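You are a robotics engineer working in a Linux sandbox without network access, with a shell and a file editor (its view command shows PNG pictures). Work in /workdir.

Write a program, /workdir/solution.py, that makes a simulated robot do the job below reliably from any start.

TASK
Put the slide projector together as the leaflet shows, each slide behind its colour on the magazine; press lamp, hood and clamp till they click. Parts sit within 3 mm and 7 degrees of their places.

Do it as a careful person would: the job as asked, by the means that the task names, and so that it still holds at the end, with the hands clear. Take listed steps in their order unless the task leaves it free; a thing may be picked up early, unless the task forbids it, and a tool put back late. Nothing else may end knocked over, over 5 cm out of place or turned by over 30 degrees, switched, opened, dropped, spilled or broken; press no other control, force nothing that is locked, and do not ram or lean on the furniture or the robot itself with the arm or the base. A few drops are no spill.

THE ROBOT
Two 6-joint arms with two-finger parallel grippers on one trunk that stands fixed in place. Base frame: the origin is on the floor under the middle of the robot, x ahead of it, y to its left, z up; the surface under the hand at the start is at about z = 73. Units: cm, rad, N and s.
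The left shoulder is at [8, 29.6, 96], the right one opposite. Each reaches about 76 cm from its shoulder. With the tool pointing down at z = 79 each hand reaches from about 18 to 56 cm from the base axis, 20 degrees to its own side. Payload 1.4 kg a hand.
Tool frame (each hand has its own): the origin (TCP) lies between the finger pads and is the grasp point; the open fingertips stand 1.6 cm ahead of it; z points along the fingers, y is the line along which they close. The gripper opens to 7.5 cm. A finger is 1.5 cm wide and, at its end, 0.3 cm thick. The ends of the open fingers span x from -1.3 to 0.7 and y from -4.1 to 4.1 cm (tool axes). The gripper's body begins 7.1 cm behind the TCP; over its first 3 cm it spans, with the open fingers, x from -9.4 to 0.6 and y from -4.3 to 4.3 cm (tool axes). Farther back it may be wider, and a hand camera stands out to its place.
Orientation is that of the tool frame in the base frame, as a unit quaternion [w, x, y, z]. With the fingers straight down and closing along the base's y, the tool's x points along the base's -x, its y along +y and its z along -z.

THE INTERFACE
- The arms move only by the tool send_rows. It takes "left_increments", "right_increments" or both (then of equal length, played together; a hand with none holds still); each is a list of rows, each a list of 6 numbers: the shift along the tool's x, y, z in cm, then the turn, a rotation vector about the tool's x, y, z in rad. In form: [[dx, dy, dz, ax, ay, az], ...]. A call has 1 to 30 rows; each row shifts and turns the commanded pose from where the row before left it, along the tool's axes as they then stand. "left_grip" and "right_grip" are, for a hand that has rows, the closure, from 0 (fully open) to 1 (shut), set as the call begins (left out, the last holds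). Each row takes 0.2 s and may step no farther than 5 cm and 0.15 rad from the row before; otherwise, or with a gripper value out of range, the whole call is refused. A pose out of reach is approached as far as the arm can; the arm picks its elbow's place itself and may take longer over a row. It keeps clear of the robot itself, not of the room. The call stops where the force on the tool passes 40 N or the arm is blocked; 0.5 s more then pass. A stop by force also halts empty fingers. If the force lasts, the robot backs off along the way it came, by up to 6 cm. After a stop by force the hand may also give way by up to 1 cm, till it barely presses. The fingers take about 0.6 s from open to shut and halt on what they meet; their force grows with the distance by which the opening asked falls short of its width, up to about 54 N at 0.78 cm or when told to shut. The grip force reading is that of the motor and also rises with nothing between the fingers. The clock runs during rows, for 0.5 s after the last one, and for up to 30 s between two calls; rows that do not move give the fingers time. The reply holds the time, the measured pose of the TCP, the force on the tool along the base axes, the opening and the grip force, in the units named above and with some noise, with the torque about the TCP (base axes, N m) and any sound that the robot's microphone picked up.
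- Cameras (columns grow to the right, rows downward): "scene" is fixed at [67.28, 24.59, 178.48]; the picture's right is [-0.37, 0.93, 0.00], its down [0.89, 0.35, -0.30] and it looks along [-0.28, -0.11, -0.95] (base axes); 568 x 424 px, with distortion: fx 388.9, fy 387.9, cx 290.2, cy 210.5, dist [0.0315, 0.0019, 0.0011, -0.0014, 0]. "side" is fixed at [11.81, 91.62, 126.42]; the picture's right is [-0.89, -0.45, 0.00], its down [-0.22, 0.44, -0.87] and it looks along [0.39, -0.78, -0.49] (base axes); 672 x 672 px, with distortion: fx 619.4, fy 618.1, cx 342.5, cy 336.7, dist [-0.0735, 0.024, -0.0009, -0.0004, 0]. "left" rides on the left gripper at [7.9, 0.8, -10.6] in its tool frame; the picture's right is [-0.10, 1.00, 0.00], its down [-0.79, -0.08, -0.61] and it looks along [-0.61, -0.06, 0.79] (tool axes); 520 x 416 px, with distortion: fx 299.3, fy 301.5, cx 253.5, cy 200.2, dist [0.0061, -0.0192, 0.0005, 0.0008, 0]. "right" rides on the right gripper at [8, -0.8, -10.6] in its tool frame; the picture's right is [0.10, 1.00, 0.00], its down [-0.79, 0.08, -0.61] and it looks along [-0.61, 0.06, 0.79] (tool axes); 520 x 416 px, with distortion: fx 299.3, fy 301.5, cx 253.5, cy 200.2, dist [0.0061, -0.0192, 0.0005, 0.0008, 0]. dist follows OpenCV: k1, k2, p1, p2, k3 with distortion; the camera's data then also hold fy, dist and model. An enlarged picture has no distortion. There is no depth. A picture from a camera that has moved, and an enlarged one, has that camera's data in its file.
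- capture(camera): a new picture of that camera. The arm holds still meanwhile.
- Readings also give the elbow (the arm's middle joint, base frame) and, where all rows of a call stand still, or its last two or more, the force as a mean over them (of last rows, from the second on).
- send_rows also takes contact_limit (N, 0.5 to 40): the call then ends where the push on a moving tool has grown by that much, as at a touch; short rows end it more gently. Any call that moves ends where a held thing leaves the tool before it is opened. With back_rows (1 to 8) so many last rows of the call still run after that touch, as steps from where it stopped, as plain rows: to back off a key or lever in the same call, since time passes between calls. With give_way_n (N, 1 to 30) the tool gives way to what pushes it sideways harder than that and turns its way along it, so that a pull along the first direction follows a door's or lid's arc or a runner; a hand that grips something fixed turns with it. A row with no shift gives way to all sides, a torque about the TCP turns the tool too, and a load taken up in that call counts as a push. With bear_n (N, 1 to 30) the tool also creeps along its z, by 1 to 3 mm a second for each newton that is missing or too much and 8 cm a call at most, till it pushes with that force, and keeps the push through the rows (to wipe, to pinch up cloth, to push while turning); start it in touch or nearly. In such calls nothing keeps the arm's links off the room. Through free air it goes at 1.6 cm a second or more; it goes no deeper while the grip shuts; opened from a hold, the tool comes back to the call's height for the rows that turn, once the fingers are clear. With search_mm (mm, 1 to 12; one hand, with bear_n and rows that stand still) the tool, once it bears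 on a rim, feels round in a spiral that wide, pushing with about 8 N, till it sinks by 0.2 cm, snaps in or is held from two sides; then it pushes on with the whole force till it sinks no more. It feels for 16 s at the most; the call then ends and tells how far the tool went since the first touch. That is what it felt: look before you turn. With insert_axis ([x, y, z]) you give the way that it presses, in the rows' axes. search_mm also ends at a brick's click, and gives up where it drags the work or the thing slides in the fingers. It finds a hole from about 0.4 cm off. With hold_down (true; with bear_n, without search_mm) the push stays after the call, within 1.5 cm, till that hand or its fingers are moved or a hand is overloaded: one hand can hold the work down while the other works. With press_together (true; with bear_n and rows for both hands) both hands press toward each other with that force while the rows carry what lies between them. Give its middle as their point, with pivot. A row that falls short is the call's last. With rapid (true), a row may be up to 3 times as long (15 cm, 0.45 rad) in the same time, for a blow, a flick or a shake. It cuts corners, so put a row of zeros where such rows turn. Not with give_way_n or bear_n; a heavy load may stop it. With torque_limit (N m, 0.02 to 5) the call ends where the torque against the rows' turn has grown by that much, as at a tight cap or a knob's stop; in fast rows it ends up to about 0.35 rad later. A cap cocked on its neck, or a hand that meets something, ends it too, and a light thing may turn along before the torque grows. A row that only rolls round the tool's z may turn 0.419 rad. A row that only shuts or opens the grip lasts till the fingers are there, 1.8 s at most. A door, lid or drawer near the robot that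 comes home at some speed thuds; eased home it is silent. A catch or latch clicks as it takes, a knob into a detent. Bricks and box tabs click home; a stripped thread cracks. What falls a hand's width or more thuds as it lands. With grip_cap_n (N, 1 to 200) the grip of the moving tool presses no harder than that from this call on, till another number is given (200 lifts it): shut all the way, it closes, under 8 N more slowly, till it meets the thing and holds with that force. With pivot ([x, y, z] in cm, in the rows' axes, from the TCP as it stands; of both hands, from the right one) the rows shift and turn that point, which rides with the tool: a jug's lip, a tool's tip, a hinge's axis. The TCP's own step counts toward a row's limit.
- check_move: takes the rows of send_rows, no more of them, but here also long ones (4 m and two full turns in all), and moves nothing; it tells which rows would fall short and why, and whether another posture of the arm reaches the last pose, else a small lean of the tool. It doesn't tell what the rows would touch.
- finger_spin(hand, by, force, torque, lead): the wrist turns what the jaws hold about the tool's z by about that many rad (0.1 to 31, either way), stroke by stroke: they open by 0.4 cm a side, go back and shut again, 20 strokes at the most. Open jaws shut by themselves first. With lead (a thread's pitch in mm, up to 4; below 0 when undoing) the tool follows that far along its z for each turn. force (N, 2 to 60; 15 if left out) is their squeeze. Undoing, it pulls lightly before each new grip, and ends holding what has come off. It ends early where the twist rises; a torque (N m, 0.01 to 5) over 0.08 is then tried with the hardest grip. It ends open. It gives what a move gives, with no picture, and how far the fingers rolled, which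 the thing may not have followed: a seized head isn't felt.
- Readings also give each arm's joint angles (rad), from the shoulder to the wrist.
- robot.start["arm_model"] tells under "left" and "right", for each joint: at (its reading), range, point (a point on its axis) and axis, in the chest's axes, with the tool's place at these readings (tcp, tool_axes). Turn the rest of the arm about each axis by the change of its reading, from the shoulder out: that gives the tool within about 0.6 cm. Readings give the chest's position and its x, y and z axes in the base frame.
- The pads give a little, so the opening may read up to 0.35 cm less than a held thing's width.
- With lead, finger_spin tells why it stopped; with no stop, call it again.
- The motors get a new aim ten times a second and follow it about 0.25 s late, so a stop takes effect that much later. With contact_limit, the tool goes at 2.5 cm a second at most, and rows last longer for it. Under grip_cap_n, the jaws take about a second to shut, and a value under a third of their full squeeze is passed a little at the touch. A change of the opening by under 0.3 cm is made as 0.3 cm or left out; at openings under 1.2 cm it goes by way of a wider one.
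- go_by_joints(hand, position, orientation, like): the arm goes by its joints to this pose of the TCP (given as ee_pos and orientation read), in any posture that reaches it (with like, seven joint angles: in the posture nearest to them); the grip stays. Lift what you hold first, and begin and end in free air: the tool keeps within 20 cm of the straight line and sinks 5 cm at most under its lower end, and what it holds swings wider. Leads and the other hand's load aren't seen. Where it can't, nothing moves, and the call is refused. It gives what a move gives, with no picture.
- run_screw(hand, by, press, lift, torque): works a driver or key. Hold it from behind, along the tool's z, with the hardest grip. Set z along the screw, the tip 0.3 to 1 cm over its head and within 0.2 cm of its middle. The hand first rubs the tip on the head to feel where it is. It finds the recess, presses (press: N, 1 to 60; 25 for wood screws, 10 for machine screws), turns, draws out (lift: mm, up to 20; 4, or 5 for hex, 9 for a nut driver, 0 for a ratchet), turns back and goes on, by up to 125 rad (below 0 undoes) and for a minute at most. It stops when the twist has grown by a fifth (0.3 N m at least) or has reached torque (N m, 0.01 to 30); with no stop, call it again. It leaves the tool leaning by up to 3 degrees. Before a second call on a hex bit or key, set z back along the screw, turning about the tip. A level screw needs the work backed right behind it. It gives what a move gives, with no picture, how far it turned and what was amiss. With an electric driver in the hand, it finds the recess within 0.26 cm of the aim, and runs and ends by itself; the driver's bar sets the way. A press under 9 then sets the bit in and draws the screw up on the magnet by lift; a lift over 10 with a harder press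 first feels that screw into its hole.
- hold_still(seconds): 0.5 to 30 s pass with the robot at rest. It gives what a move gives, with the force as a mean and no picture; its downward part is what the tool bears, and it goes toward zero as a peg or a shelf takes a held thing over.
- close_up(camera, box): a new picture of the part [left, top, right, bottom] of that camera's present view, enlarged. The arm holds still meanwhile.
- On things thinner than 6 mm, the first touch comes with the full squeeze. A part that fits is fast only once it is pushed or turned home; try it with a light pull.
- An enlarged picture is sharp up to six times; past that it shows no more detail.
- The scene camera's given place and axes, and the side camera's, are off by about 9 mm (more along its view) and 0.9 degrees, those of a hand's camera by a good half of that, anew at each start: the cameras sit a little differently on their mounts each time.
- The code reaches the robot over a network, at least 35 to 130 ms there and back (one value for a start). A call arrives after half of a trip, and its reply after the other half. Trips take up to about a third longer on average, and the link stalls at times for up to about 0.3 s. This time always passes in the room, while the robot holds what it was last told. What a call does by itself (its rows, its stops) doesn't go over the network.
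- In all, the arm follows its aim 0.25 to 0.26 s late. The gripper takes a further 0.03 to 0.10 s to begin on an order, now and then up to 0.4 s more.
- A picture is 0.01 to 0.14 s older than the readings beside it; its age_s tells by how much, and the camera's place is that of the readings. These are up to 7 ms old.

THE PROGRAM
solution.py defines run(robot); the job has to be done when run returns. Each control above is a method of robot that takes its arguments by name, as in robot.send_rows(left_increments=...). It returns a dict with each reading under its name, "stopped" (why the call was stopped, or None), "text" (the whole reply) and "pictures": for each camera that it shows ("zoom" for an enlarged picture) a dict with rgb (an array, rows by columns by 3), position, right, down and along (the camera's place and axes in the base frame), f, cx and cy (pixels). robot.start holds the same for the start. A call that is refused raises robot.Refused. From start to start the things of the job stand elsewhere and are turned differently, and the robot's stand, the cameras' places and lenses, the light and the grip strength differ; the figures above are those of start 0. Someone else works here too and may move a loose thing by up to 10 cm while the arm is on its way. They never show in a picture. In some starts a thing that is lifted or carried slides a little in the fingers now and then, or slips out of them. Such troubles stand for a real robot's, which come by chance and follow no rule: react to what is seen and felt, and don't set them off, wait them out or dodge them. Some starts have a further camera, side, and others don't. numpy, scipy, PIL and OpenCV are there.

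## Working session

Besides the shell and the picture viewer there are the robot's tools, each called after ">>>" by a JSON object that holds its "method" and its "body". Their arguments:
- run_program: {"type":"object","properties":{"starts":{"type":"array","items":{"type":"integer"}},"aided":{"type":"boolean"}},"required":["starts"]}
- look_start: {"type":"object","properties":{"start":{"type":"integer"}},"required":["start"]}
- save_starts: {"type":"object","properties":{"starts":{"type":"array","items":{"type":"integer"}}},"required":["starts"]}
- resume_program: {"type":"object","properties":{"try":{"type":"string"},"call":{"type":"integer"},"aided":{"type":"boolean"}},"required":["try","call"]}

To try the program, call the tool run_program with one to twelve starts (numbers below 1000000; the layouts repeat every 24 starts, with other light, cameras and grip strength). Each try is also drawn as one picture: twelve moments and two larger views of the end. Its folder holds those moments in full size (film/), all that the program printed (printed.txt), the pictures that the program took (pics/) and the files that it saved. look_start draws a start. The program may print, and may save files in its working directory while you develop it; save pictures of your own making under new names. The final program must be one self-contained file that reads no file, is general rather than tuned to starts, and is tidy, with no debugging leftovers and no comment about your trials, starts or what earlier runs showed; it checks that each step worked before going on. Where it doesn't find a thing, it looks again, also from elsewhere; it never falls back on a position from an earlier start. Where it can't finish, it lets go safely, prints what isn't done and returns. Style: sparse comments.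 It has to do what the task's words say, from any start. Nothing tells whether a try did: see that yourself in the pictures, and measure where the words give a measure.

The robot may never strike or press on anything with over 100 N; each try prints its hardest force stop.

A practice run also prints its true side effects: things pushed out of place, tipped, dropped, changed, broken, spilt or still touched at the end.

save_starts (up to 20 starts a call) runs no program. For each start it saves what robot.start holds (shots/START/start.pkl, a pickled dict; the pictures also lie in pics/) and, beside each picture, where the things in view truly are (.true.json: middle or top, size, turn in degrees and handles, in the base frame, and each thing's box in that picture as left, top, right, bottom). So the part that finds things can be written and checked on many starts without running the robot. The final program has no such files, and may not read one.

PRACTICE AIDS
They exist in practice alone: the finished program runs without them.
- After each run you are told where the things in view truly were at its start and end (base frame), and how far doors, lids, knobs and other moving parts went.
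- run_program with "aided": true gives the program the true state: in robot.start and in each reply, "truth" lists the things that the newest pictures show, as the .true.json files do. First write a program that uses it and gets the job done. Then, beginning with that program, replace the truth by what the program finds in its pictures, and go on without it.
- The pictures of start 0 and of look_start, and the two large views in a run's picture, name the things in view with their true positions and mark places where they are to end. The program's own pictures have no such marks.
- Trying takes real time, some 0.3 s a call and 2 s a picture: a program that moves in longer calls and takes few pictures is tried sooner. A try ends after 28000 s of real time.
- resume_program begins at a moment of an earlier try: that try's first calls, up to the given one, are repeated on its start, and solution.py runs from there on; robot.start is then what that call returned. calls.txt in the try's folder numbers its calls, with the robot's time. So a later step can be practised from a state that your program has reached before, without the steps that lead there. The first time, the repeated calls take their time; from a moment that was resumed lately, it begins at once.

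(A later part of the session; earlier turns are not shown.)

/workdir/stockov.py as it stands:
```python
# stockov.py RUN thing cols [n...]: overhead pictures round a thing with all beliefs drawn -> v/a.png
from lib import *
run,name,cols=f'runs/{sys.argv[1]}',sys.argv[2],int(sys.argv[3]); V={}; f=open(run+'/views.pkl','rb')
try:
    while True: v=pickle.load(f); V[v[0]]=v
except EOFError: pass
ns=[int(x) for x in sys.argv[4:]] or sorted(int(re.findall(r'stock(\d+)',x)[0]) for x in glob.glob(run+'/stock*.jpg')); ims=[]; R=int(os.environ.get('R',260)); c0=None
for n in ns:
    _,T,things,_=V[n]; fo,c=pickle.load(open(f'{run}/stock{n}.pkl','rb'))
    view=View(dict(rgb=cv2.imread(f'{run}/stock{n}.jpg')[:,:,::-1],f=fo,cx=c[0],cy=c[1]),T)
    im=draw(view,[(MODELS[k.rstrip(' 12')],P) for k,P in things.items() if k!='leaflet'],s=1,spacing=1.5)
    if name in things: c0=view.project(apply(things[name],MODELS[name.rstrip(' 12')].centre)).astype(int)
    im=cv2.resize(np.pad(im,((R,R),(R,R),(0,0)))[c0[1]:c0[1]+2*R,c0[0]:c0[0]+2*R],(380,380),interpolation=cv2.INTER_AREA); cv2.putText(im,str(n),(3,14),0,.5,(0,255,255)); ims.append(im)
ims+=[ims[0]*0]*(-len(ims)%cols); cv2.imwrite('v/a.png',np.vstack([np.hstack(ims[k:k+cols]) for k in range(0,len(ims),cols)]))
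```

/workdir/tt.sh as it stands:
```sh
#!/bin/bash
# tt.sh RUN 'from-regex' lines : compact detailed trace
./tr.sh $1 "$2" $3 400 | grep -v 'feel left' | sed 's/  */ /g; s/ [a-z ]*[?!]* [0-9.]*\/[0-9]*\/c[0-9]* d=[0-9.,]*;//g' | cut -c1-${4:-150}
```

```bash
cd /workdir && cat src/plan.py
```

```text
DOWN = np.diag([-1.0, 1, -1])


def hand_points():
    """Points on the hand: place at zero opening, the side of the finger they move with, and the room they need."""
    out = []
    for z in [*np.arange(1.55, -3, -0.38), *np.arange(-3.5, -7, -0.9)]:
        back, thick = np.interp(-z, [-1.55, 5.3], [-0.6, -9.4]), np.interp(-z, [-1.55, 1.1, 5.3], [0.3, 0.8, 2.4])
        for x in np.linspace(0.7, back, int((0.7 - back) / (0.4 if z > -3 else 1.0)) + 2):
            room = 0.13 + 0.06 * max(-z, 0)
            out += [(x, s * y, z, s, room) for s in SIGNS for y in (max(-0.03 * z, 0), thick)]
    out += [(x, y, z, 0, 0.7) for x in np.linspace(-9.4, 0.7, 6) for y in np.linspace(-4.3, 4.3, 6) for z in (-7.1, -9)]
    out += [(x - 4.4, y, z, 0, 0.9) for z, r in ((-11, 3.2), (-13.5, 3.2), (-16, 4), (-18.5, 4.2), (-21, 4.2), (-25, 4)) for x, y in circle(r, n=10)]
    out += [(x, 0, -12.4, 0, 1.2) for x in (0, 2, 4, 6)] + [(-9.3, y, -11, 0, 0.7) for y in (-1.6, 1.6)]
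    out += [(8.7 + x, y, -12.1 + z, 0, 0.6) for x, z in circle(1.5, n=4) for y in (-1.8, 0, 1.8)]
    out = np.array(out)
    out = out[bunched(out[:, :3] + np.outer(out[:, 3], 9 * EY))]
    return out[:, :3], out[:, 3], out[:, 4]


HAND, FINGER_SIDE, ROOM = hand_points()
PAD = (FINGER_SIDE != 0) & (np.abs(HAND[:, 1]) < 0.06) & (HAND[:, 2] > -1.5)
HULL = HAND[ConvexHull(HAND).vertices]
TIPS = np.array([(x, y, 1.5) for x in (-0.3, 0.5) for y in (-0.1, 0.1)])
TIGHT, SWAY = 0.5 * ROOM - 0.05, 0.02 * np.maximum(-HAND[:, 2], 0)


def hand_at(opening):
    return HAND + np.outer(FINGER_SIDE * opening / 2, EY)


def clearance(T, points, room, scene, limit=0.3):
    """For each pose, the least distance from the table and from the things that its points keep beyond their room; exact up to limit."""
    T, fill = np.float32(T).reshape(-1, 4, 4), np.minimum(np.arange(-(-len(points) // BUNCH) * BUNCH), len(points) - 1).reshape(-1, BUNCH)
    points, room = np.float32(points)[fill], np.broadcast_to(np.float32(room), len(points))[fill]
    middle = (points.min(1) + points.max(1)) / 2
    size = (np.linalg.norm(points - middle[:, None], axis=2) + room).max(1) + limit
    centres, least = middle @ T[:, :3, :3].transpose(0, 2, 1) + T[:, None, :3, 3], np.full(len(T), limit, np.float32)
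    i, j = np.nonzero(centres[..., 2] < TOP + size)
    np.minimum.at(least, i, ((points[j] @ T[i, 2, :3, None])[..., 0] + T[i, 2, 3:] - TOP - room[j]).min(1))
    i, j = np.nonzero((centres[..., 2] < TOP + 14 + size) & (least > -1)[:, None])
    low, high = (centres[i, j] - size[j, None]).T.copy(), (centres[i, j] + size[j, None]).T.copy()
    for model, pose in scene:
        corners = apply(pose, model.corners)
        k = np.flatnonzero(np.all([(high[n] > corners[:, n].min()) & (low[n] < corners[:, n].max()) for n in range(3)], 0))
        if len(k):
            gaps = model.distance(apply(inv(pose), centres[i[k], j[k]]))
            k = k[(gaps < size[j[k]] + 0.1) & (least[i[k]] > -0.1)]
            local = np.float32(inv(pose)) @ T[i[k]]
            P = points[j[k]] @ local[:, :3, :3].transpose(0, 2, 1) + local[:, None, :3, 3]
            np.minimum.at(least, i[k], (model.distance(P) - room[j[k]]).min(1))
    return least


def raised(T, way):
    out = T.copy()
    out[..., :3, 3] += way
    return out


def leaning(yaw, tilt=0.0):
    """Fingers pointing down, then leant toward a heading, with the camera behind them."""
    return rot(EZ, yaw) @ rot(EY, -tilt) @ DOWN


def heading(arm, point):
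    x, y = (point - arm.kin.base)[:2]
    return np.arctan2(y, x)


def reach_to(arm, point):
    return np.linalg.norm((point - arm.kin.base)[..., :2], axis=-1)


def on_tips(point, yaws, tilts, rolls):
    """Tool poses whose shut fingertips rest on a point."""
    turns = [leaning(yaw, tilt) @ rot(EZ, roll) for yaw, tilt, roll in product(yaws, np.radians(tilts), np.radians(rolls))]
    return np.array([frame(R, point - R @ np.average(TIPS, 0, np.exp(-TIPS @ R[2] / 0.1))) for R in turns])


def way_out(T):
    """The direction in which open fingers leave a part: between straight up and straight back."""
    y, z = T[..., :3, 1], T[..., :3, 2]
    return unit(EZ - y * y[..., 2:] - z)


class Grasps:
    """The ways of holding one kind of part: tool poses in the part's frame, with width and cost."""

    def __init__(self, poses, widths, costs):
        self.poses, self.widths, self.costs = map(np.array, (poses, widths, costs))

    @classmethod
    def around(cls, model, families):
        """Each family is a closing axis, a width, points on the part, spots on the pads that meet them, and a cost."""
        poses, widths, costs = [], [], []
        for axis, width, anchors, spots, cost in families:
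            first = np.cross(axis, EZ if abs(axis[2]) < 0.5 else EX)
            zs = [rot(axis, a) @ first for a in np.radians(np.arange(0, 360, 7.5))]
            R = np.array([np.column_stack([np.cross(s * axis, z), s * axis, z]) for z in zs for s in SIGNS])
            for x, z, least, dearer in spots:
                T = np.array([frame(r, anchor - r @ [x, 0, z]) for anchor in anchors for r in R])
                gaps = model.distance(hand_at(width + 0.3) @ T[:, :3, :3].transpose(0, 2, 1) + T[:, None, :3, 3])
                touch = np.minimum(*[(gaps[:, PAD & (FINGER_SIDE == s)] < 0.28).sum(1) for s in SIGNS])
                good = ((gaps - np.where(FINGER_SIDE, 0.05, ROOM)).min(1) > 0) & (touch >= least)
                lever = np.linalg.norm(np.cross(T[:, :3, 3] + z * T[:, :3, 2] - model.centre, axis)[:, :2], axis=1)
                poses.append(T[good])
                widths.append(np.full(good.sum(), width))
                costs.append((cost + dearer + 2.0 / np.maximum(touch, 1) + 0.04 * lever)[good])
        return cls(*map(np.concatenate, (poses, widths, costs)))


FULL, TIP, CORNERS = [(-0.2, 0.75, 5, 0)], [(0.05, 1.1, 3, 0.4)], [(0.55, 1.4, 1, 0.6), (-0.45, 1.4, 1, 0.6)]


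def plate_grasps(thickness, inset, edge_cost):
    ring = [(0, y, z) for y in (-inset, 0, inset) for z in (-inset, 0, inset) if y or z]
    along, spots = (-1.6, -0.8, 0, 0.8, 1.6), FULL + TIP + CORNERS
    return [(EX, thickness, ring, FULL, 0), (EY, 5.0, [(0, 0, v) for v in along], spots, edge_cost), (EZ, 5.0, [(0, v, 0) for v in along], spots, edge_cost)]


def spins(axis, count):
    return [turn(axis, 2 * np.pi * k / count) for k in range(count)]


FAMILIES = {
    'lamp': [(EY, 2.2, [(0, 0, z) for z in (2.6, 3.2, 3.8, 4.5)], FULL + TIP, 0), (EZ, 6.0, [(0, 0, 3.0)], FULL + TIP, 1.0)],
    'mirror': plate_grasps(0.6, 1.6, 0.6), 'filter': plate_grasps(0.4, 1.6, 0.6), 'condenser': plate_grasps(0.78, 2.0, 0),
    **{c: plate_grasps(0.3, 1.65, 1.5) for c in LABELS},
    'hood': [(EY, 2.9, [(x, 0, z) for x in (-4.1, -3, -1.8, -0.5, 1, 2.2) for z in (7.7, 8.05)], FULL + TIP, 0),
             (EZ, 6.8, [(s * 5.7, t * 2.8, 3.4) for s in SIGNS for t in SIGNS], FULL, 0.5), (EX, 0.25, [(-6.475, y, 1.2) for y in (-1.2, 1.2)], FULL, 1),
             (EY, 0.25, [(x, s * 3.565, 1.2) for x in (-3, 0, 3) for s in SIGNS], FULL, 0.5)],
    'lens': [(EY, 3.82, [(x, 0, 0) for x in (-1.6, -1, -0.5, 0, 0.4)], FULL + TIP, 0), (EY, 4.36, [(2.7, 0, 0)], FULL + TIP, 0.7),
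             (EY, 4.3, [(3.3, 0, 0), (-3.2, 0, 0)], FULL + TIP, 1.5)],
    'clamp': [(EY, 5.26, [(x, 0, z) for x in (-0.6, 0, 0.6) for z in (0.9, 1.6, 2.3, 3.0)], FULL, 0),
              *[(EY, 0.68, [(x, s * 2.29, z) for x in (-0.6, 0.6) for z in (0.9, 1.7)], FULL + TIP, 1) for s in SIGNS],
              (EZ, 0.63, [(x, y, 3.365) for x in (-0.6, 0.6) for y in (-1, 0, 1)], FULL + TIP, 1),
              (EZ, 3.68, [(x, s * 2.29, 1.84) for x in (-0.5, 0.5) for s in SIGNS], FULL, 1),
              (EX, 2.4, [(0, y, 3.1) for y in (-2.15, 0, 2.15)], FULL + TIP, 0.5)],
    'magazine': [(EY, 5.67, [(x, 0, 1.7) for x in (-4, -2, 0, 2, 4)], FULL, 0), (EX, 0.32, [(-5.5, y, 1.8) for y in (-0.6, 0.6)], FULL, 1.5),
                 (EY, 5.67, [(x, 0, 0.9) for x in (0, 2, 4)], FULL, 0.5), (EZ, 2.6, [(x, s * 2.0, 1.3) for x in (0.75, 3.75) for s in SIGNS], FULL, 0.5),
                 *[(EY, 0.9, [(x, s * 2.38, 1.6) for x in (-2.25, -0.75, 0.75, 2.25)], FULL, 0.7) for s in SIGNS]],
    'projector': [(EX, 0.8, [(GATE_X, AXIS_Y + y, 8.7) for y in (-2.4, -1.2, 0, 1.2, 2.4)], FULL, 0),
                  (EY, 6.4, [(GATE_X, AXIS_Y, 6.2)], FULL, 1.5), (EY, 6.4, [(GATE_X, AXIS_Y, 8.2)], FULL, 2.0)]}
SQUARE = [a @ b for a in spins(EX, 4) for b in spins(EZ, 2)]
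ALIKE = {'lamp': spins(EZ, 36), 'lens': spins(EX, 36), 'mirror': spins(EX, 4), 'filter': SQUARE, 'condenser': SQUARE, 'clamp': spins(EZ, 2),
         'hood': [np.eye(4)], 'magazine': [np.eye(4)], **{c: [a @ b for a in spins(EX, 2) for b in spins(EZ, 2)] for c in LABELS}}
ROUND = {'lamp': EZ, 'lens': EX}
STANDS = {'lamp': [turn(EY, np.pi / 2)], 'lens': [np.eye(4)], 'hood': spins(EY, 4), 'magazine': spins(EY, 4)[::3],
          'condenser': [*spins(EX, 4), *spins(EY, 4)[1::2]], 'clamp': spins(EY, 4), **{c: spins(EY, 4)[1::2] for c in ('mirror', 'filter', *LABELS)}}
HOLDERS = [(tray, (x, HOLDER_Y, BOARD + 2.5), half, 1.9) for tray, slots in (('optics tray', OPTICS_HOLDERS), ('slide tray', SLIDE_HOLDERS)) for x, half in slots]
HOLDERS += [('projector', (x, AXIS_Y, AXIS_Z), half, 2.5) for x, half in SLOTS.values()]
PICK_GAP, DROP_GAP, BACK_OFF, REGRASP = 0.45, 0.28, 5.0, 2.5


@lru_cache(None)
def grasps_of(kind):
    return Grasps.around(MODELS[kind], FAMILIES[kind])


def ease(arm, T, lift):
    """The cost of working at tool poses: infinite out of reach, least upright and well within it."""
    q, spare, free = arm.solve(T)
    cost = np.full(len(T), np.inf)
    k = np.flatnonzero((spare > 0.5) & (free > 0.06))
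    for way in (lift * EZ, BACK_OFF * way_out(T[k])) if len(k) else ():
        _, more_spare, more_free = arm.solve(raised(T[k], way))
        spare[k], free[k] = np.minimum(spare[k], more_spare + 0.3), np.minimum(free[k], more_free + 0.02)
    tips = T[:, :2, 3:] + T[:, :2, :3] @ np.array([arm.kin.wrist, (10, 0, -12), (0, 0, 1.5)]).T - arm.kin.base[:2, None]
    k = (spare > 0.5) & (free > 0.06) & (tips[:, 0, 0] > 8) & (np.linalg.norm(tips, axis=1) > [15, 13, 16]).all(1)
    cost[k] = (np.maximum(1.2 - spare / 3, 0) ** 2 + np.maximum(1 - free / 0.25, 0) ** 2 + 2.0 * (1 + T[:, 2, 2]) ** 2 + 0.5 * (1 + T[:, 2, 2]))[k]
    return cost


class Station:
    """Like poses of a part at one place, with the cost of each grasp there, by arm, in the best of them."""

    def __init__(self, kind, poses, gaps=PICK_GAP, extra=0.0, holder=None, stops=(1.0,), skews=0.0):
        self.model, self.poses, self.holder, self.stops = MODELS[kind], np.array(poses), holder, stops
        self.gaps, self.extra, self.skews = [np.broadcast_to(x, len(poses)) for x in (gaps, extra, skews)]

    def estimate(self, arms, grasps):
        """Costs by arm, pose and grasp, with nothing in the way but the table."""
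        T = (self.poses[:, None] @ grasps.poses).reshape(-1, 4, 4)
        cost, k = np.full((len(arms), len(T)), np.inf), np.flatnonzero(T[:, 2, 2] < -0.3)
        k = k[(T[k, 2, :3] @ HULL.T).min(1) + T[k, 2, 3] > TOP - 0.15]
        cost[:, k] = [ease(arm, T[k], max(self.stops[0] + 1, 3)) for arm in arms] if len(k) else 0
        return cost.reshape(len(arms), len(self.poses), -1) + self.extra[:, None]

    def rate(self, arms, scene, grasps, itself=(), room=ROOM):
        T = (self.poses[:, None] @ grasps.poses).reshape(-1, 4, 4)
        opening = np.minimum(grasps.widths + 2 * self.gaps[:, None], 7.5).ravel()
        cost, shut = self.estimate(arms, grasps).reshape(len(arms), -1), np.tile(grasps.widths, len(self.poses))
        for width in np.unique(shut):
            k = np.flatnonzero((shut == width) & np.isfinite(cost).any(0))
            cost[:, k[clearance(raised(T[k], 0.2 * EZ), hand_at(width), room - 0.03, scene) <= 0]] = np.inf
        for width in np.unique(opening):
            k, least = np.flatnonzero((opening == width) & np.isfinite(cost).any(0)), NEAR
            for back, up in ((0, 0.2), (1.2, 0), (2.8, 0), (BACK_OFF, 0), (0, 2.5)):
                least = np.minimum(least, clearance(raised(T[k], back * way_out(T[k]) + up * EZ), hand_at(width), room, [*scene, *itself * (up < 1)]))
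                cost[:, k[least <= 0]] = np.inf
                k, least = k[least > 0], least[least > 0]
            cost[:, k] += 0.8 * np.maximum(1 - np.minimum(least, clearance(raised(T[k], 0.2 * EZ), hand_at(width), room + SWAY, scene)) / 0.3, 0)
        cost = cost.reshape(len(arms), len(self.poses), -1)
        self.grasps, self.cost, self.best = grasps, cost.min(1), cost.argmin(1)
        return self

    def tool(self, a, g):
        k = self.best[a, g]
        return self.poses[k] @ self.grasps.poses[g], min(self.grasps.widths[g] + 2 * self.gaps[k], 7.5)


def lying(thing):
    """The pose of a thing; a round one is spun so that its y axis is level."""
    T, axis = thing.pose, ROUND.get(thing.kind)
    level = np.cross(EZ, T[:3, :3] @ axis) if axis is not None else np.zeros(3)
    return T @ frame(Rot.align_vectors([axis, unit(level) @ T[:3, :3]], [axis, EY])[0].as_matrix()) if np.linalg.norm(level) > 0.3 else T


def twists(kind):
    return [turn(ROUND[kind], a) for a in np.radians([0, 25, -25, 180, 155, 205])] if kind in ROUND else [np.eye(4)]


def swung(thing, angle):
    """The poses of a thing turned on the spot: about its middle and, if it is round, about either end."""
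    ends = [s * 0.7 * thing.model.radius * thing.pose[:3, :3] @ ROUND[thing.kind] for s in SIGNS if thing.kind in ROUND]
    return [shift(P) @ turn(EZ, angle) @ shift(-P) @ lying(thing) @ S for P in thing.centre + [np.zeros(3), *ends] for S in twists(thing.kind)]


def start_station(thing, rough):
    """Where a part is taken; if rough, also with the fingers barely open, or askew so that they turn it as they close."""
    poses = [lying(thing) @ S for S in (ALIKE[thing.kind] if thing.kind in ROUND else [np.eye(4)])]
    slopes = [2.5 * T[2, 1] ** 2 * (thing.kind in ROUND) for T in poses]
    ways = [(T, room, slope + extra, 0) for T, slope in zip(poses, slopes) for room, extra in [(PICK_GAP, 0), (0.24, 1)][:1 + rough]]
    if rough and thing.parent is None:
        ways += [(T, 0.5 + 3 * a, 1.5 + 4 * a * a, s * a) for a in np.radians([12, 24, 36, 48]) for s in SIGNS for T in swung(thing, s * a)]
    poses, gaps, extra, skews = zip(*ways)
    return Station(thing.kind, poses, gaps, extra, skews=skews)


def resting(model, R, P):
    return frame(R, P - [*(R @ model.centre)[:2], (model.points @ R[2]).min()])


def inside(world, P):
    """How far a point lies within the table's edge."""
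    return cv2.pointPolygonTest(np.float32(world.outline[:, :2]), (float(P[0]), float(P[1])), True)


def free_spots(world, thing, scene):
    """Level places, well inside the table or a tray, that are far from everything and handy for one arm or for both."""
    size = np.sort(thing.model.high.max(0) - thing.model.centre)[1]
    ring = np.column_stack([circle(size + 0.3, n=8), np.zeros(8)])
< truncated lines 256-315 >
...]).round(2) + 0.0, axis=0, return_inverse=True)[1].ravel()
    wanted = []
    for first, second in product(stands, [*stands, *ends]):
        cost = first + second + grasps.costs
        order = np.argsort(cost)[:np.isfinite(cost).sum()]
        wanted.append(order[np.unique(turns[order], return_index=True)[1]])
    return np.unique(np.concatenate(wanted))


def connect(world, thing, start, goal, scene, room=ROOM):
    """The first move of the cheapest way between two rated stations, with up to three rests in between."""
    arms, grasps = world.arms, start.grasps
    taking, leaving = start.cost + grasps.costs, goal.cost + grasps.costs
    a, g = cheapest(taking + goal.cost)
    direct = Move(a, g, start, goal, taking[a, g] + goal.cost[a, g])
    if direct.cost <= taking.min() + leaving.min() + REGRASP:
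        return direct
    stations = rests(world, thing, scene)
    if not stations:
        return direct
    wanted = shortlist(grasps, stations, [*start.cost, *goal.cost])
    some = Grasps(grasps.poses[wanted], grasps.widths[wanted], grasps.costs[wanted])
    cost, rated = np.float32([s.estimate(arms, some).min(1) for s in stations]), set()
    while True:
        holding, waiting = [leaving[:, wanted]], []
        for _ in range(3):
            waiting.append((cost + holding[-1]).min((1, 2)) + REGRASP)
            holding.append((cost + waiting[-1][:, None, None]).min(0) + some.costs)
        level, a, g = cheapest(total := np.array(holding[1:]) + start.cost[:, wanted])
        if total.min() >= direct.cost - 0.2:
            return direct
        path = [(cost[:, a, g] + waiting[level]).argmin()]
        for n in range(level, 0, -1):
            path.append((cost[(slice(None), *cheapest(cost[path[-1]] + holding[n]))] + waiting[n - 1]).argmin())
        if rated.issuperset(path):
            return Move(a, wanted[g], start, stations[path[0]].rate(arms, scene, grasps, (), room), total.min())
        for k in set(path) - rated:
            cost[k] = stations[k].rate(arms, scene, some, (), room).cost
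            rated.add(k)


def perches(thing, scene):
    """Spots near the corners of a part's top that fingertips can bear on."""
    steps, eye = np.arange(-thing.model.radius, thing.model.radius, 0.15), thing.centre + 500 * EZ
    rays = unit(lift(np.array(list(product(steps, steps))), -500))
    depth, which = [x.reshape(len(steps), -1) for x in cast(eye, rays, [(thing.model, thing.pose), *scene])[:2]]
    margin = 0.15 * cv2.distanceTransform(np.uint8((which == 0) & (np.hypot(*np.gradient(depth, 0.15)) < 0.3)), cv2.DIST_L2, 3).ravel()
    tops, spots = (eye + rays * depth.reshape(-1, 1))[margin > min(0.7 * margin.max(), 0.9)], [thing.centre]
    for _ in range(min(len(tops), 4)):
        spots.append(tops[np.linalg.norm((tops[:, None] - spots)[..., :2], axis=2).min(1).argmax()])
    return spots[1:]


def trailing(thing, spot, way, swings):
    """How a spot on a part and the part itself move, centimetre by centimetre, when the spot is led along."""
    spots, poses = [spot], [thing.pose]
    for _ in range(10):
        lever = (spots[-1] - apply(poses[-1], thing.model.centre)) * [1, 1, 0]
        angle = swings * np.cross(lever, way)[2] / (lever @ lever + 0.4 * thing.model.radius ** 2)
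        poses.append(shift(spots[-1] + way) @ turn(EZ, angle) @ shift(-spots[-1]) @ poses[-1])
        spots.append(spots[-1] + way)
    return np.array(spots) - spot, np.array(poses)


def strokes(thing, arm, scene, by_top):
    """Ways to move a part without taking it: tool poses, opening, downward force, and the paths of the tool and of the part."""
    model, R, ways = thing.model, thing.pose[:3, :3], lift(circle(1, n=18), 0)
    halves, bottom = model.high.max(0) - model.centre, apply(thing.pose, model.points)[:, 2].min()
    yaws, tilts, rolls = heading(arm, thing.centre) + np.radians(np.arange(-45, 46, 15)), range(0, 76, 5), range(-90, 91, 30)
    if thing.kind in ROUND and abs((axis := R @ ROUND[thing.kind])[2]) < 0.5:
        # What can roll is drawn lengthwise with the fingers astride it, or rolled by them.
        top, radius = thing.centre + 0.7 * halves.min() * EZ, halves.min()
        for yaw, along in product(yaws, (-0.7, 0, 0.7)):
            if abs(square := axis @ (ahead := rot(EZ, yaw) @ EX)) > 0.75:
                P = top + along * halves.max() * axis
                yield on_tips(P, [yaw], tilts, [0]), 1.3 * radius / abs(square), 3.5, [trailing(thing, P, way, 0) for way in ways]
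            elif not along:
                way = unit((square * axis - ahead) * [1, 1, 0])
                yield on_tips(top - 0.8 * radius * way, [yaw], tilts, [0]), 0.0, 2.5, [trailing(thing, top, way, 0)]
        return
    # Drawn by its top, a part tips unless it reaches well ahead of the fingers.
    for P in perches(thing, scene) if by_top else ():
        ahead = (P + ways * 0.9 * (P[2] - bottom) - thing.centre) * [1, 1, 0] @ R
        yield on_tips(P, yaws[2:5], tilts, rolls), 0.0, 5.5, [trailing(thing, P, way, 0.3) for way in ways[(np.abs(ahead) < halves).all(1)]]
    level = np.argsort(np.abs(R[2]))[:2]
    for (i, j), s, t in product((level, level[::-1]), SIGNS, SIGNS):
        P, way = thing.centre + s * halves[i] * R[:, i] + t * (halves[j] - 1.2) * R[:, j], unit(-s * R[:, i] * [1, 1, 0])
        P[2] -= max(thing.centre[2] - bottom - 2.8, 0)
        if P[2] - bottom > 1 and model.distance(apply(inv(thing.pose), P[None]))[0] < 0.2:
            offsets, poses = trailing(thing, P, way, 0.3)
            yield on_tips(P - 1.5 * way, yaws[1:6], tilts, rolls), 0.0, 0.0, [(np.vstack([0 * way, offsets[1:n] + 1.3 * way]), poses[:n]) for n in (5, 7, 9, 11)]


def hardship(world, thing, scene):
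    """How hard a part is to take: by its distance, by the posture, and by how far askew the fingers would be."""
    angles, grasps = np.radians(np.arange(-60, 61, 12)), grasps_of(thing.kind)
    poses = [shift(thing.centre) @ turn(EZ, a) @ shift(-thing.centre) @ lying(thing) for a in angles]
    there = Station(thing.kind, poses, extra=1.5 * (angles != 0) + 7 * np.abs(angles)).rate(world.arms, scene, grasps)
    return min((there.cost + grasps.costs).min(), 12) + max(min(reach_to(arm, thing.centre) for arm in world.arms) - 50, 0) / 5


def plan_stroke(world, thing, needed):
    """How to push or draw a part to where it is easier to take; unless that is needed, only for a clear gain."""
    scene, skin, choices = world.scene([thing]), apply(thing.pose, thing.model.skin(0.8)), []
    skin = apply(inv(thing.pose), np.maximum(skin, [-np.inf, -np.inf, np.quantile(world.level(skin), 0.9) + 0.5]))
    for a, arm in enumerate(world.arms):
        for T, opening, force, paths in strokes(thing, arm, scene, needed or thing.kind != 'hood'):
            hand, cost = hand_at(opening), ease(arm, T, 1.5)
            cost[clearance(raised(T, bool(force) * EZ), hand, 0.35 + 4 * SWAY, [(thing.model, thing.pose)]) <= 0] = np.inf
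            T, cost = T[np.isfinite(cost)], cost[np.isfinite(cost)]
            for offsets, poses in paths if len(T) else ():
                room, tools = clearance(poses, skin, 0, scene), np.array([raised(T, way) for way in offsets])
                free = np.array([r > room[0] - 0.1 and inside(world, P[:3, 3]) > thing.model.radius + 2 for r, P in zip(room, poses)])
                free &= [reach_to(arm, thing.centre + way) <= max(reach_to(arm, thing.centre), 55) for way in offsets]
                clear = np.minimum(clearance(tools, hand, TIGHT, scene), np.minimum(*arm.solve(tools.reshape(-1, 4, 4))[1:]) - 0.03) > 0
                lengths = np.cumprod(free[:, None] & clear.reshape(len(poses), -1), 0).sum(0) - 1
                slant = 0 if force else np.linalg.norm(T[:, :3, 2] - unit(offsets[-1]), axis=1)
                if (n := lengths[k := np.argmax(lengths - 0.5 * cost - 1.5 * slant)]) > 1:
                    start, end = Station(thing.kind, [thing.pose], 0), Thing(thing.name, poses[n])
                    start.grasps, start.best = Grasps([inv(thing.pose) @ T[k]], [opening], [0]), np.zeros((2, 1), int)
                    unsure = 0.015 * force * (T[k, 2, 3] - TOP) + 0.5 * abs(offsets[n] @ thing.pose[:3, :3] @ ROUND.get(thing.kind, np.zeros(3)))
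                    choices.append(Stroke(a, start, end, 0.1 * cost[k] + unsure, offsets[:n + 1], force))
    choices = sorted(choices, key=lambda stroke: stroke.cost + reach_to(world.arms[stroke.a], stroke.second.centre) / 12 + bool(stroke.force))[:50]
    for stroke in choices:
        stroke.cost += hardship(world, stroke.second, scene)
    best = min(choices, key=lambda stroke: stroke.cost, default=None)
    return best if best and best.cost < hardship(world, thing, scene) + (1 if needed else -1) else None


def plan_pick(world, thing, goal, bias, shoves=0):
    """How to take a part on its way to a goal, or to shift it first; bias gives extra costs by arm and grasp."""
    arms, scene, grasps = world.arms, world.scene([thing]), grasps_of(thing.kind)
    goal.rate(arms, scene, grasps)
    for rough in (False, True):
        start = start_station(thing, rough).rate(arms, scene, grasps, [(thing.model, thing.pose)])
        pads = (start.poses[start.best] - lying(thing)) @ grasps.poses @ [0, 0, 0.7, 1]
        start.cost += bias + 0.6 * np.linalg.norm(pads, axis=-1) * (start.skews[start.best] != 0)
        move = connect(world, thing, start, goal, scene)
        if move.cost < 11:
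            break
    a, g = (move.a, move.g) if np.isfinite(move.cost) else cheapest(start.cost)
    awkward = start.cost[a, g] + 3 * abs(start.skews[start.best[a, g]]) > (3 + 0.4 * shoves ** 2 if np.isfinite(move.cost) else 1)
    return (awkward and thing.parent is None and np.isfinite(goal.cost.min()) and plan_stroke(world, thing, np.isinf(move.cost))) or move


def in_hand(world, thing, more=None):
    """A station that allows only the present hold, which comes first among its grasps."""
    arm, start = thing.parent, Station(thing.kind, [thing.pose])
    parts = [Grasps([inv(thing.local)], [arm.width], [0]), *([more] if more else [])]
    start.grasps = Grasps(*[np.concatenate([getattr(g, k) for g in parts]) for k in ('poses', 'widths', 'costs')])
    start.cost = np.full((2, len(start.grasps.poses)), np.inf)
    start.cost[world.arms.index(arm), 0] = 0
    return start


def plan_rest(world, thing):
    """The easiest place to put a held part down."""
    a, start, scene = world.arms.index(thing.parent), in_hand(world, thing), world.scene([thing])
    moves = [Move(a, 0, start, s, s.rate(world.arms, scene, start.grasps, (), TIGHT - 0.1).cost[a, 0]) for s in rests(world, thing, scene)]
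    return min(moves, key=lambda move: move.cost, default=Move(a, 0, start, start, np.inf))


def plan_place(world, thing, goal, firm):
    """Where to take a part as it now lies in the hand; straight to the goal only if the hold is firm."""
    start, scene = in_hand(world, thing, grasps_of(thing.kind)), world.scene([thing])
    goal.rate(world.arms, scene, start.grasps, (), TIGHT).cost[:, 0] += 0 if firm else np.inf
    move = connect(world, thing, start, goal, scene, TIGHT)
    return move if np.isfinite(move.cost) else plan_rest(world, thing)


# Where the hands work on the projector: the line along which they close, their points, and their most lean.
WORK = {'filter': (EX, [(-11, AXIS_Y, 9), (-0.6, AXIS_Y, 9)], 40), 'hood': (EY, [(HOOD_X, AXIS_Y, 12), (HOOD_X, AXIS_Y, 17)], 24),
        'clamp': (EY, [(CRADLE_X, AXIS_Y, 8), (CRADLE_X, AXIS_Y, 10)], 40), 'magazine': (EY, [(*WELL, 6)], 32),
        'red': (EX, [(-3.5, WELL[1], 9), (5.5, WELL[1], 9)], 40)}


def pulls(world, done):
    """Free ways along the table for the projector, in the order of how well they bring it within reach."""
    projector = world['projector']
    steps = np.array([(-x, y, 0) for x in np.arange(0, 22.0) for y in np.arange(-10, 11, 2.0)])
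    along = lambda ways: raised(np.tile(projector.pose, (len(ways), 1, 1)), ways)
    cost = 0.05 * np.linalg.norm(steps, axis=1) + 0.7 * steps.any(1)
    for name in set(WORK) - set(done):
        axis, points, most = WORK[name]
        turns = [rot(axis, a) @ rot(EZ, np.pi * (k + axis[0] / 2)) @ DOWN for a in np.radians(np.arange(-most, most + 1, 8)) for k in (0, 1)]
        T = along(steps)[:, None, None] @ np.array([[frame(R, P) for P in points] for R in turns])
        strains = np.array([ease(arm, T.reshape(-1, 4, 4), 3).reshape(T.shape[:3]).max(2).min(1) for arm in world.arms])
        strains[np.argmax([np.linalg.norm(arm.kin.base - world.things.get(name, projector).centre) for arm in world.arms])] += 1.2
        cost += np.minimum(strains.min(0), 4)
    corners, scene = rectangle(-13.2, 13.2, -8.5, 8.5), world.scene([projector, *world.riders(projector)])
    rim = np.vstack([lift(np.linspace(a, b, 36), z) for a, b in zip(corners, np.roll(corners, 1, 0)) for z in (1.6, 3.4)])
    rooms = np.array([clearance(along(s * steps), rim, 0, [(model, raised(T, EZ)) for model, T in scene], 1.5) for s in np.linspace(0, 1, 20)])
    overhang = np.array([-min(inside(world, P + step) for P in apply(projector.pose, lift(corners, 0))) for step in steps])
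    for k in np.argsort(cost + steps.any(1) * (0.8 * (1.5 - rooms[5:].min(0)) + 0.3 * np.maximum(overhang + 0.5, 0))):
        if not steps[k].any() or (rooms[:, k].min() > min(rooms[0, k], 0.55) - 0.12 and rooms[5:, k].min() > 0.05 and overhang[k] < 3):
            yield steps[k]


def plan_pull(world, done, hardness):
    """The best way for the projector of those that leave the next part easy enough to fit; none if it is best left alone."""
    projector, steps, costs = world['projector'], [], []
    for step in pulls(world, done):
        new = len(steps) < 20 and all(np.linalg.norm(step - other) > 1.9 for other in steps)
        if not step.any() or (new and np.isfinite(plan_haul(world, step, 0).cost)):
            home, projector.local = projector.local, raised(projector.local, step)
            cost, projector.local = hardness(), home
            steps.append(step)
            costs.append(cost + 0.15 * len(costs))
            if cost < (9 if step.any() and len(steps) > 1 else np.inf):
                break
    step = steps[np.argmin(costs)]
    return step if step.any() and np.isfinite(min(costs)) else None


def plan_haul(world, step, bias):
    """How to hold the projector for a pull, away from the edge that the fingers could creep off."""
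    projector, grasps = world['projector'], grasps_of('projector')
    start = Station('projector', [projector.pose]).rate(world.arms, world.scene([projector]), grasps, [(projector.model, projector.pose)])
    end = Station('projector', [raised(projector.pose, step)]).rate(world.arms, world.scene([projector, *world.riders(projector)]), grasps)
    ahead = (grasps.poses[:, 1, 3] + 0.75 * grasps.poses[:, 1, 2] - AXIS_Y) * (projector.pose[:3, 1] @ unit(step))
    cost = start.cost + end.cost + grasps.costs + bias + 0.15 * np.maximum(ahead + 0.5, 0) ** 2
    return Move(*cheapest(cost), start, end, cost.min())
```

```bash
cd /workdir && ./tt.sh 050_start188 '== clamp' 45 190; cat vstate.py; cat t51.py; R=130 python stockov.py 050_start188 clamp 3
```

```text
 == clamp (call 375, t=846.6)
 in_seat False [38.29 5.39 81.1 ] [-30.86 12.18 1.44]
 plan stroke R [-5. -8.66 0. ] F=5.5 tilt 40 cost=2.85 3.1s
 approach (call 375)
 plan stroke R [-5. -8.66 0. ] F=5.5 tilt 40 cost=2.85 2.9s
 #376 t=857.7 r n=17 [67.52, -20.51, 85.88] F[-0.8, 0.4, 0.7] op=3.99/0.0 
 @377 *clamp 0.62/184/c1 d=0.02,0.2
 plan stroke R [-5. -8.66 0. ] F=5.5 tilt 40 cost=2.85 2.7s
shove clamp F=5.5 [ 70.9 -24.5 74.8] to [ 66.8 -33.2 74.8] by 19
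 #378 t=865.5 r n=21 [70.55, -20.82, 77.88] F[0.0, -0.1, -0.6] op=0.0/46.3 
 #379 t=868.9 r n=14 [70.45, -20.73, 76.48] F[-3.9, 0.0, 5.3] op=0.0/46.1 
 #380 t=870.7 r n=6 [70.51, -22.02, 76.47] F[2.2, 1.3, 2.7] op=0.0/45.9 
 #381 t=871.9 r n=3 [70.04, -22.96, 76.45] F[3.4, 1.4, 3.8] op=0.0/46.3 
 #382 t=873.2 r n=3 [69.53, -23.88, 76.44] F[2.6, 0.9, 4.4] op=0.0/45.9 
 #383 t=874.4 r n=3 [69.04, -24.69, 76.53] F[1.3, 0.7, 4.0] op=0.0/45.4 
 #384 t=875.6 r n=3 [68.34, -25.55, 76.43] F[-0.9, 0.7, 5.4] op=0.0/45.7 
 #385 t=876.9 r n=3 [67.29, -26.47, 75.48] F[2.6, 1.7, 3.3] op=0.0/46.1 
 #386 t=878.5 r n=5 [67.38, -26.38, 75.65] F[0.0, -0.1, 0.0] op=0.0/45.8 
 #387 t=881.5 r n=12 [67.17, -26.43, 84.38] F[-0.6, 0.7, -1.7] op=0.0/45.9 
 #388 t=886.2 l n=20 [13.77, 59.61, 100.85] F[0.0, -0.9, 0.1] op=7.48/0.0 
 #389 t=891.4 r n=23 [14.35, -59.55, 101.0] F[0.6, -1.1, 0.4] op=0.0/46.5 
 stock @396
 *slide tra 0.70/548/c0 d=1.43,2.5
 *optics tr 0.77/535/c1 d=0.02,0.0
 *projector 0.48/674/c1 d=0.04,0.0
found slide tray[ 53.1 -29.1 74.6] orange[ 42.9 -22.5 76.3] yellow[ 42.8 -25.5 76.3] green[ 42.6 -28.5 76.3] blue[ 42.5 -31.5 76.3] purple[ 42.3 -34.5 76.3] white[ 42.2 -37.5 76.3] clamp[ 69
 in_seat False [39.15 4.53 95.47] [-28.59 14.11 2.76]
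 plan_pick R g=2274 w=3.68 cost=6.17 skew=0 tilts 52>38 via [ 66.41 -39.18 75. ] up [-1. 0. 0.] 1.5s
 approach (call 396)
 plan_pick R g=2274 w=3.68 cost=6.17 skew=0 tilts 52>38 via [ 66.41 -39.18 75. ] up [-1. 0. 0.] 1.4s
 #397 t=902.5 r n=23 [66.04, -27.73, 86.1] F[2.3, -0.1, 0.0] op=4.62/0.0 
 #398 t=905.0 r n=9 [56.15, -27.62, 89.2] F[-2.5, 0.4, -0.3] op=7.5/0.1 
 @399 *clamp!! 0.15/193/c3 d=0.00,0.0
 #400 t=907.3 r n=6 [56.52, -31.14, 89.32] F[-1.5, 0.9, 0.4] op=7.5/0.0 
 @401 *clamp!! 0.12/211/c5 d=0.00,0.0
the clamp is not where it was
 search (call 401)
 #402 t=910.1 r n=9 [55.54, -24.21, 81.86] F[1.5, -0.2, -0.5] op=7.5/0.1 
 @403
 in_seat False [ 39.99 5.02 171.26] [-29.97 15.99 3.91]
 plan_pick R g=1621 w=0.68 cost=10.87 skew=0 tilts 44>38 via [ 64.08 -39.59 75. ] up [-1. 0. 0.] 4.1s
 approach (call 403)
 plan_pick R g=1621 w=0.68 cost=10.87 skew=0 tilts 44>38 via [ 64.08 -39.59 75. ] up [-1. 0. 0.] 4.2s
 #404 t=921.8 r n=8 [66.79, -29.3, 86.3] F[3.0, 0.9, 0.7] op=3.99/0.1 
 #405 t=924.0 r n=8 [56.7, -27.98, 88.53] F[0.7, 0.3, -0.2] op=7.5/0.1 
# job_from_views(run, n, ns): a Job with the believed poses of the first view at or after call n (arm errors zero)
import pickle, numpy as np
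from dev import loadlog
def views(run):
    out=[]
    with open(f'/workdir/runs/{run}/views.pkl','rb') as f:
        while True:
            try: out.append(pickle.load(f))
            except EOFError: return out
def job_from_views(run,n,ns,held=None,side=None):
    start=pickle.load(open(f'/workdir/runs/{run}/log.pkl','rb'))[2]
    for c,p in start['pictures'].items(): p['rgb']=np.zeros((416,520,3) if c in('left','right') else (424,568,3),np.uint8)
    job=ns['Job'](type('R',(),{'start':start})); W=job.world
    k,_,things,arms=next(v for v in views(run) if v[0]>=n)
    for a,(T,op) in zip(W.arms,arms): a.set(T); a.aim=T; a.opening=a.width=op
    for name,T in things.items(): W.put(name,T,ns['spread'](.1,1),W.arms[side] if name==held else None)
    W.outline=pickle.load(open(f"/workdir/v/det{int(run.split('start')[1])%24}.pkl",'rb'))[1]
    return job
# plan chains for toppled parts: python t51.py RUN n name
from lib import *
from vstate import *
import time
def chain(job,t,verbose=True):
    W=job.world; out=''
    for _ in range(6):
        t0=time.time(); goal=job.goal(t); m=plan_pick(W,t,goal,0)
        if isinstance(m,Stroke): out+=f' stroke{m.force}'; t.local=m.second.pose; continue
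        if not np.isfinite(m.cost): return out+' NO WAY '+('s' if np.isinf(m.first.cost.min()) else '')+('g' if np.isinf(goal.cost.min()) else '')
        tilt=lambda st: np.degrees(np.arccos(-st.tool(m.a,m.g)[0][2,2]))
        t.local=m.second.poses[m.second.best[m.a,m.g]]
        out+=f" | {'LR'[m.a]} w{m.first.grasps.widths[m.g]} c{m.cost:.1f} {tilt(m.first):.0f}>{tilt(m.second):.0f} up{t.local[2,:3].round().astype(int)} {time.time()-t0:.1f}s"
        if m.second is goal: return out
    return out+' LONG'
if __name__=='__main__':
  for a in sys.argv[2:]:
    run,n=a.split(':'); job=job_from_views(run,int(n),globals()); t=job.world[sys.argv[1]]; print(a,t.pose[2,:3].round(1),chain(job,t))
```

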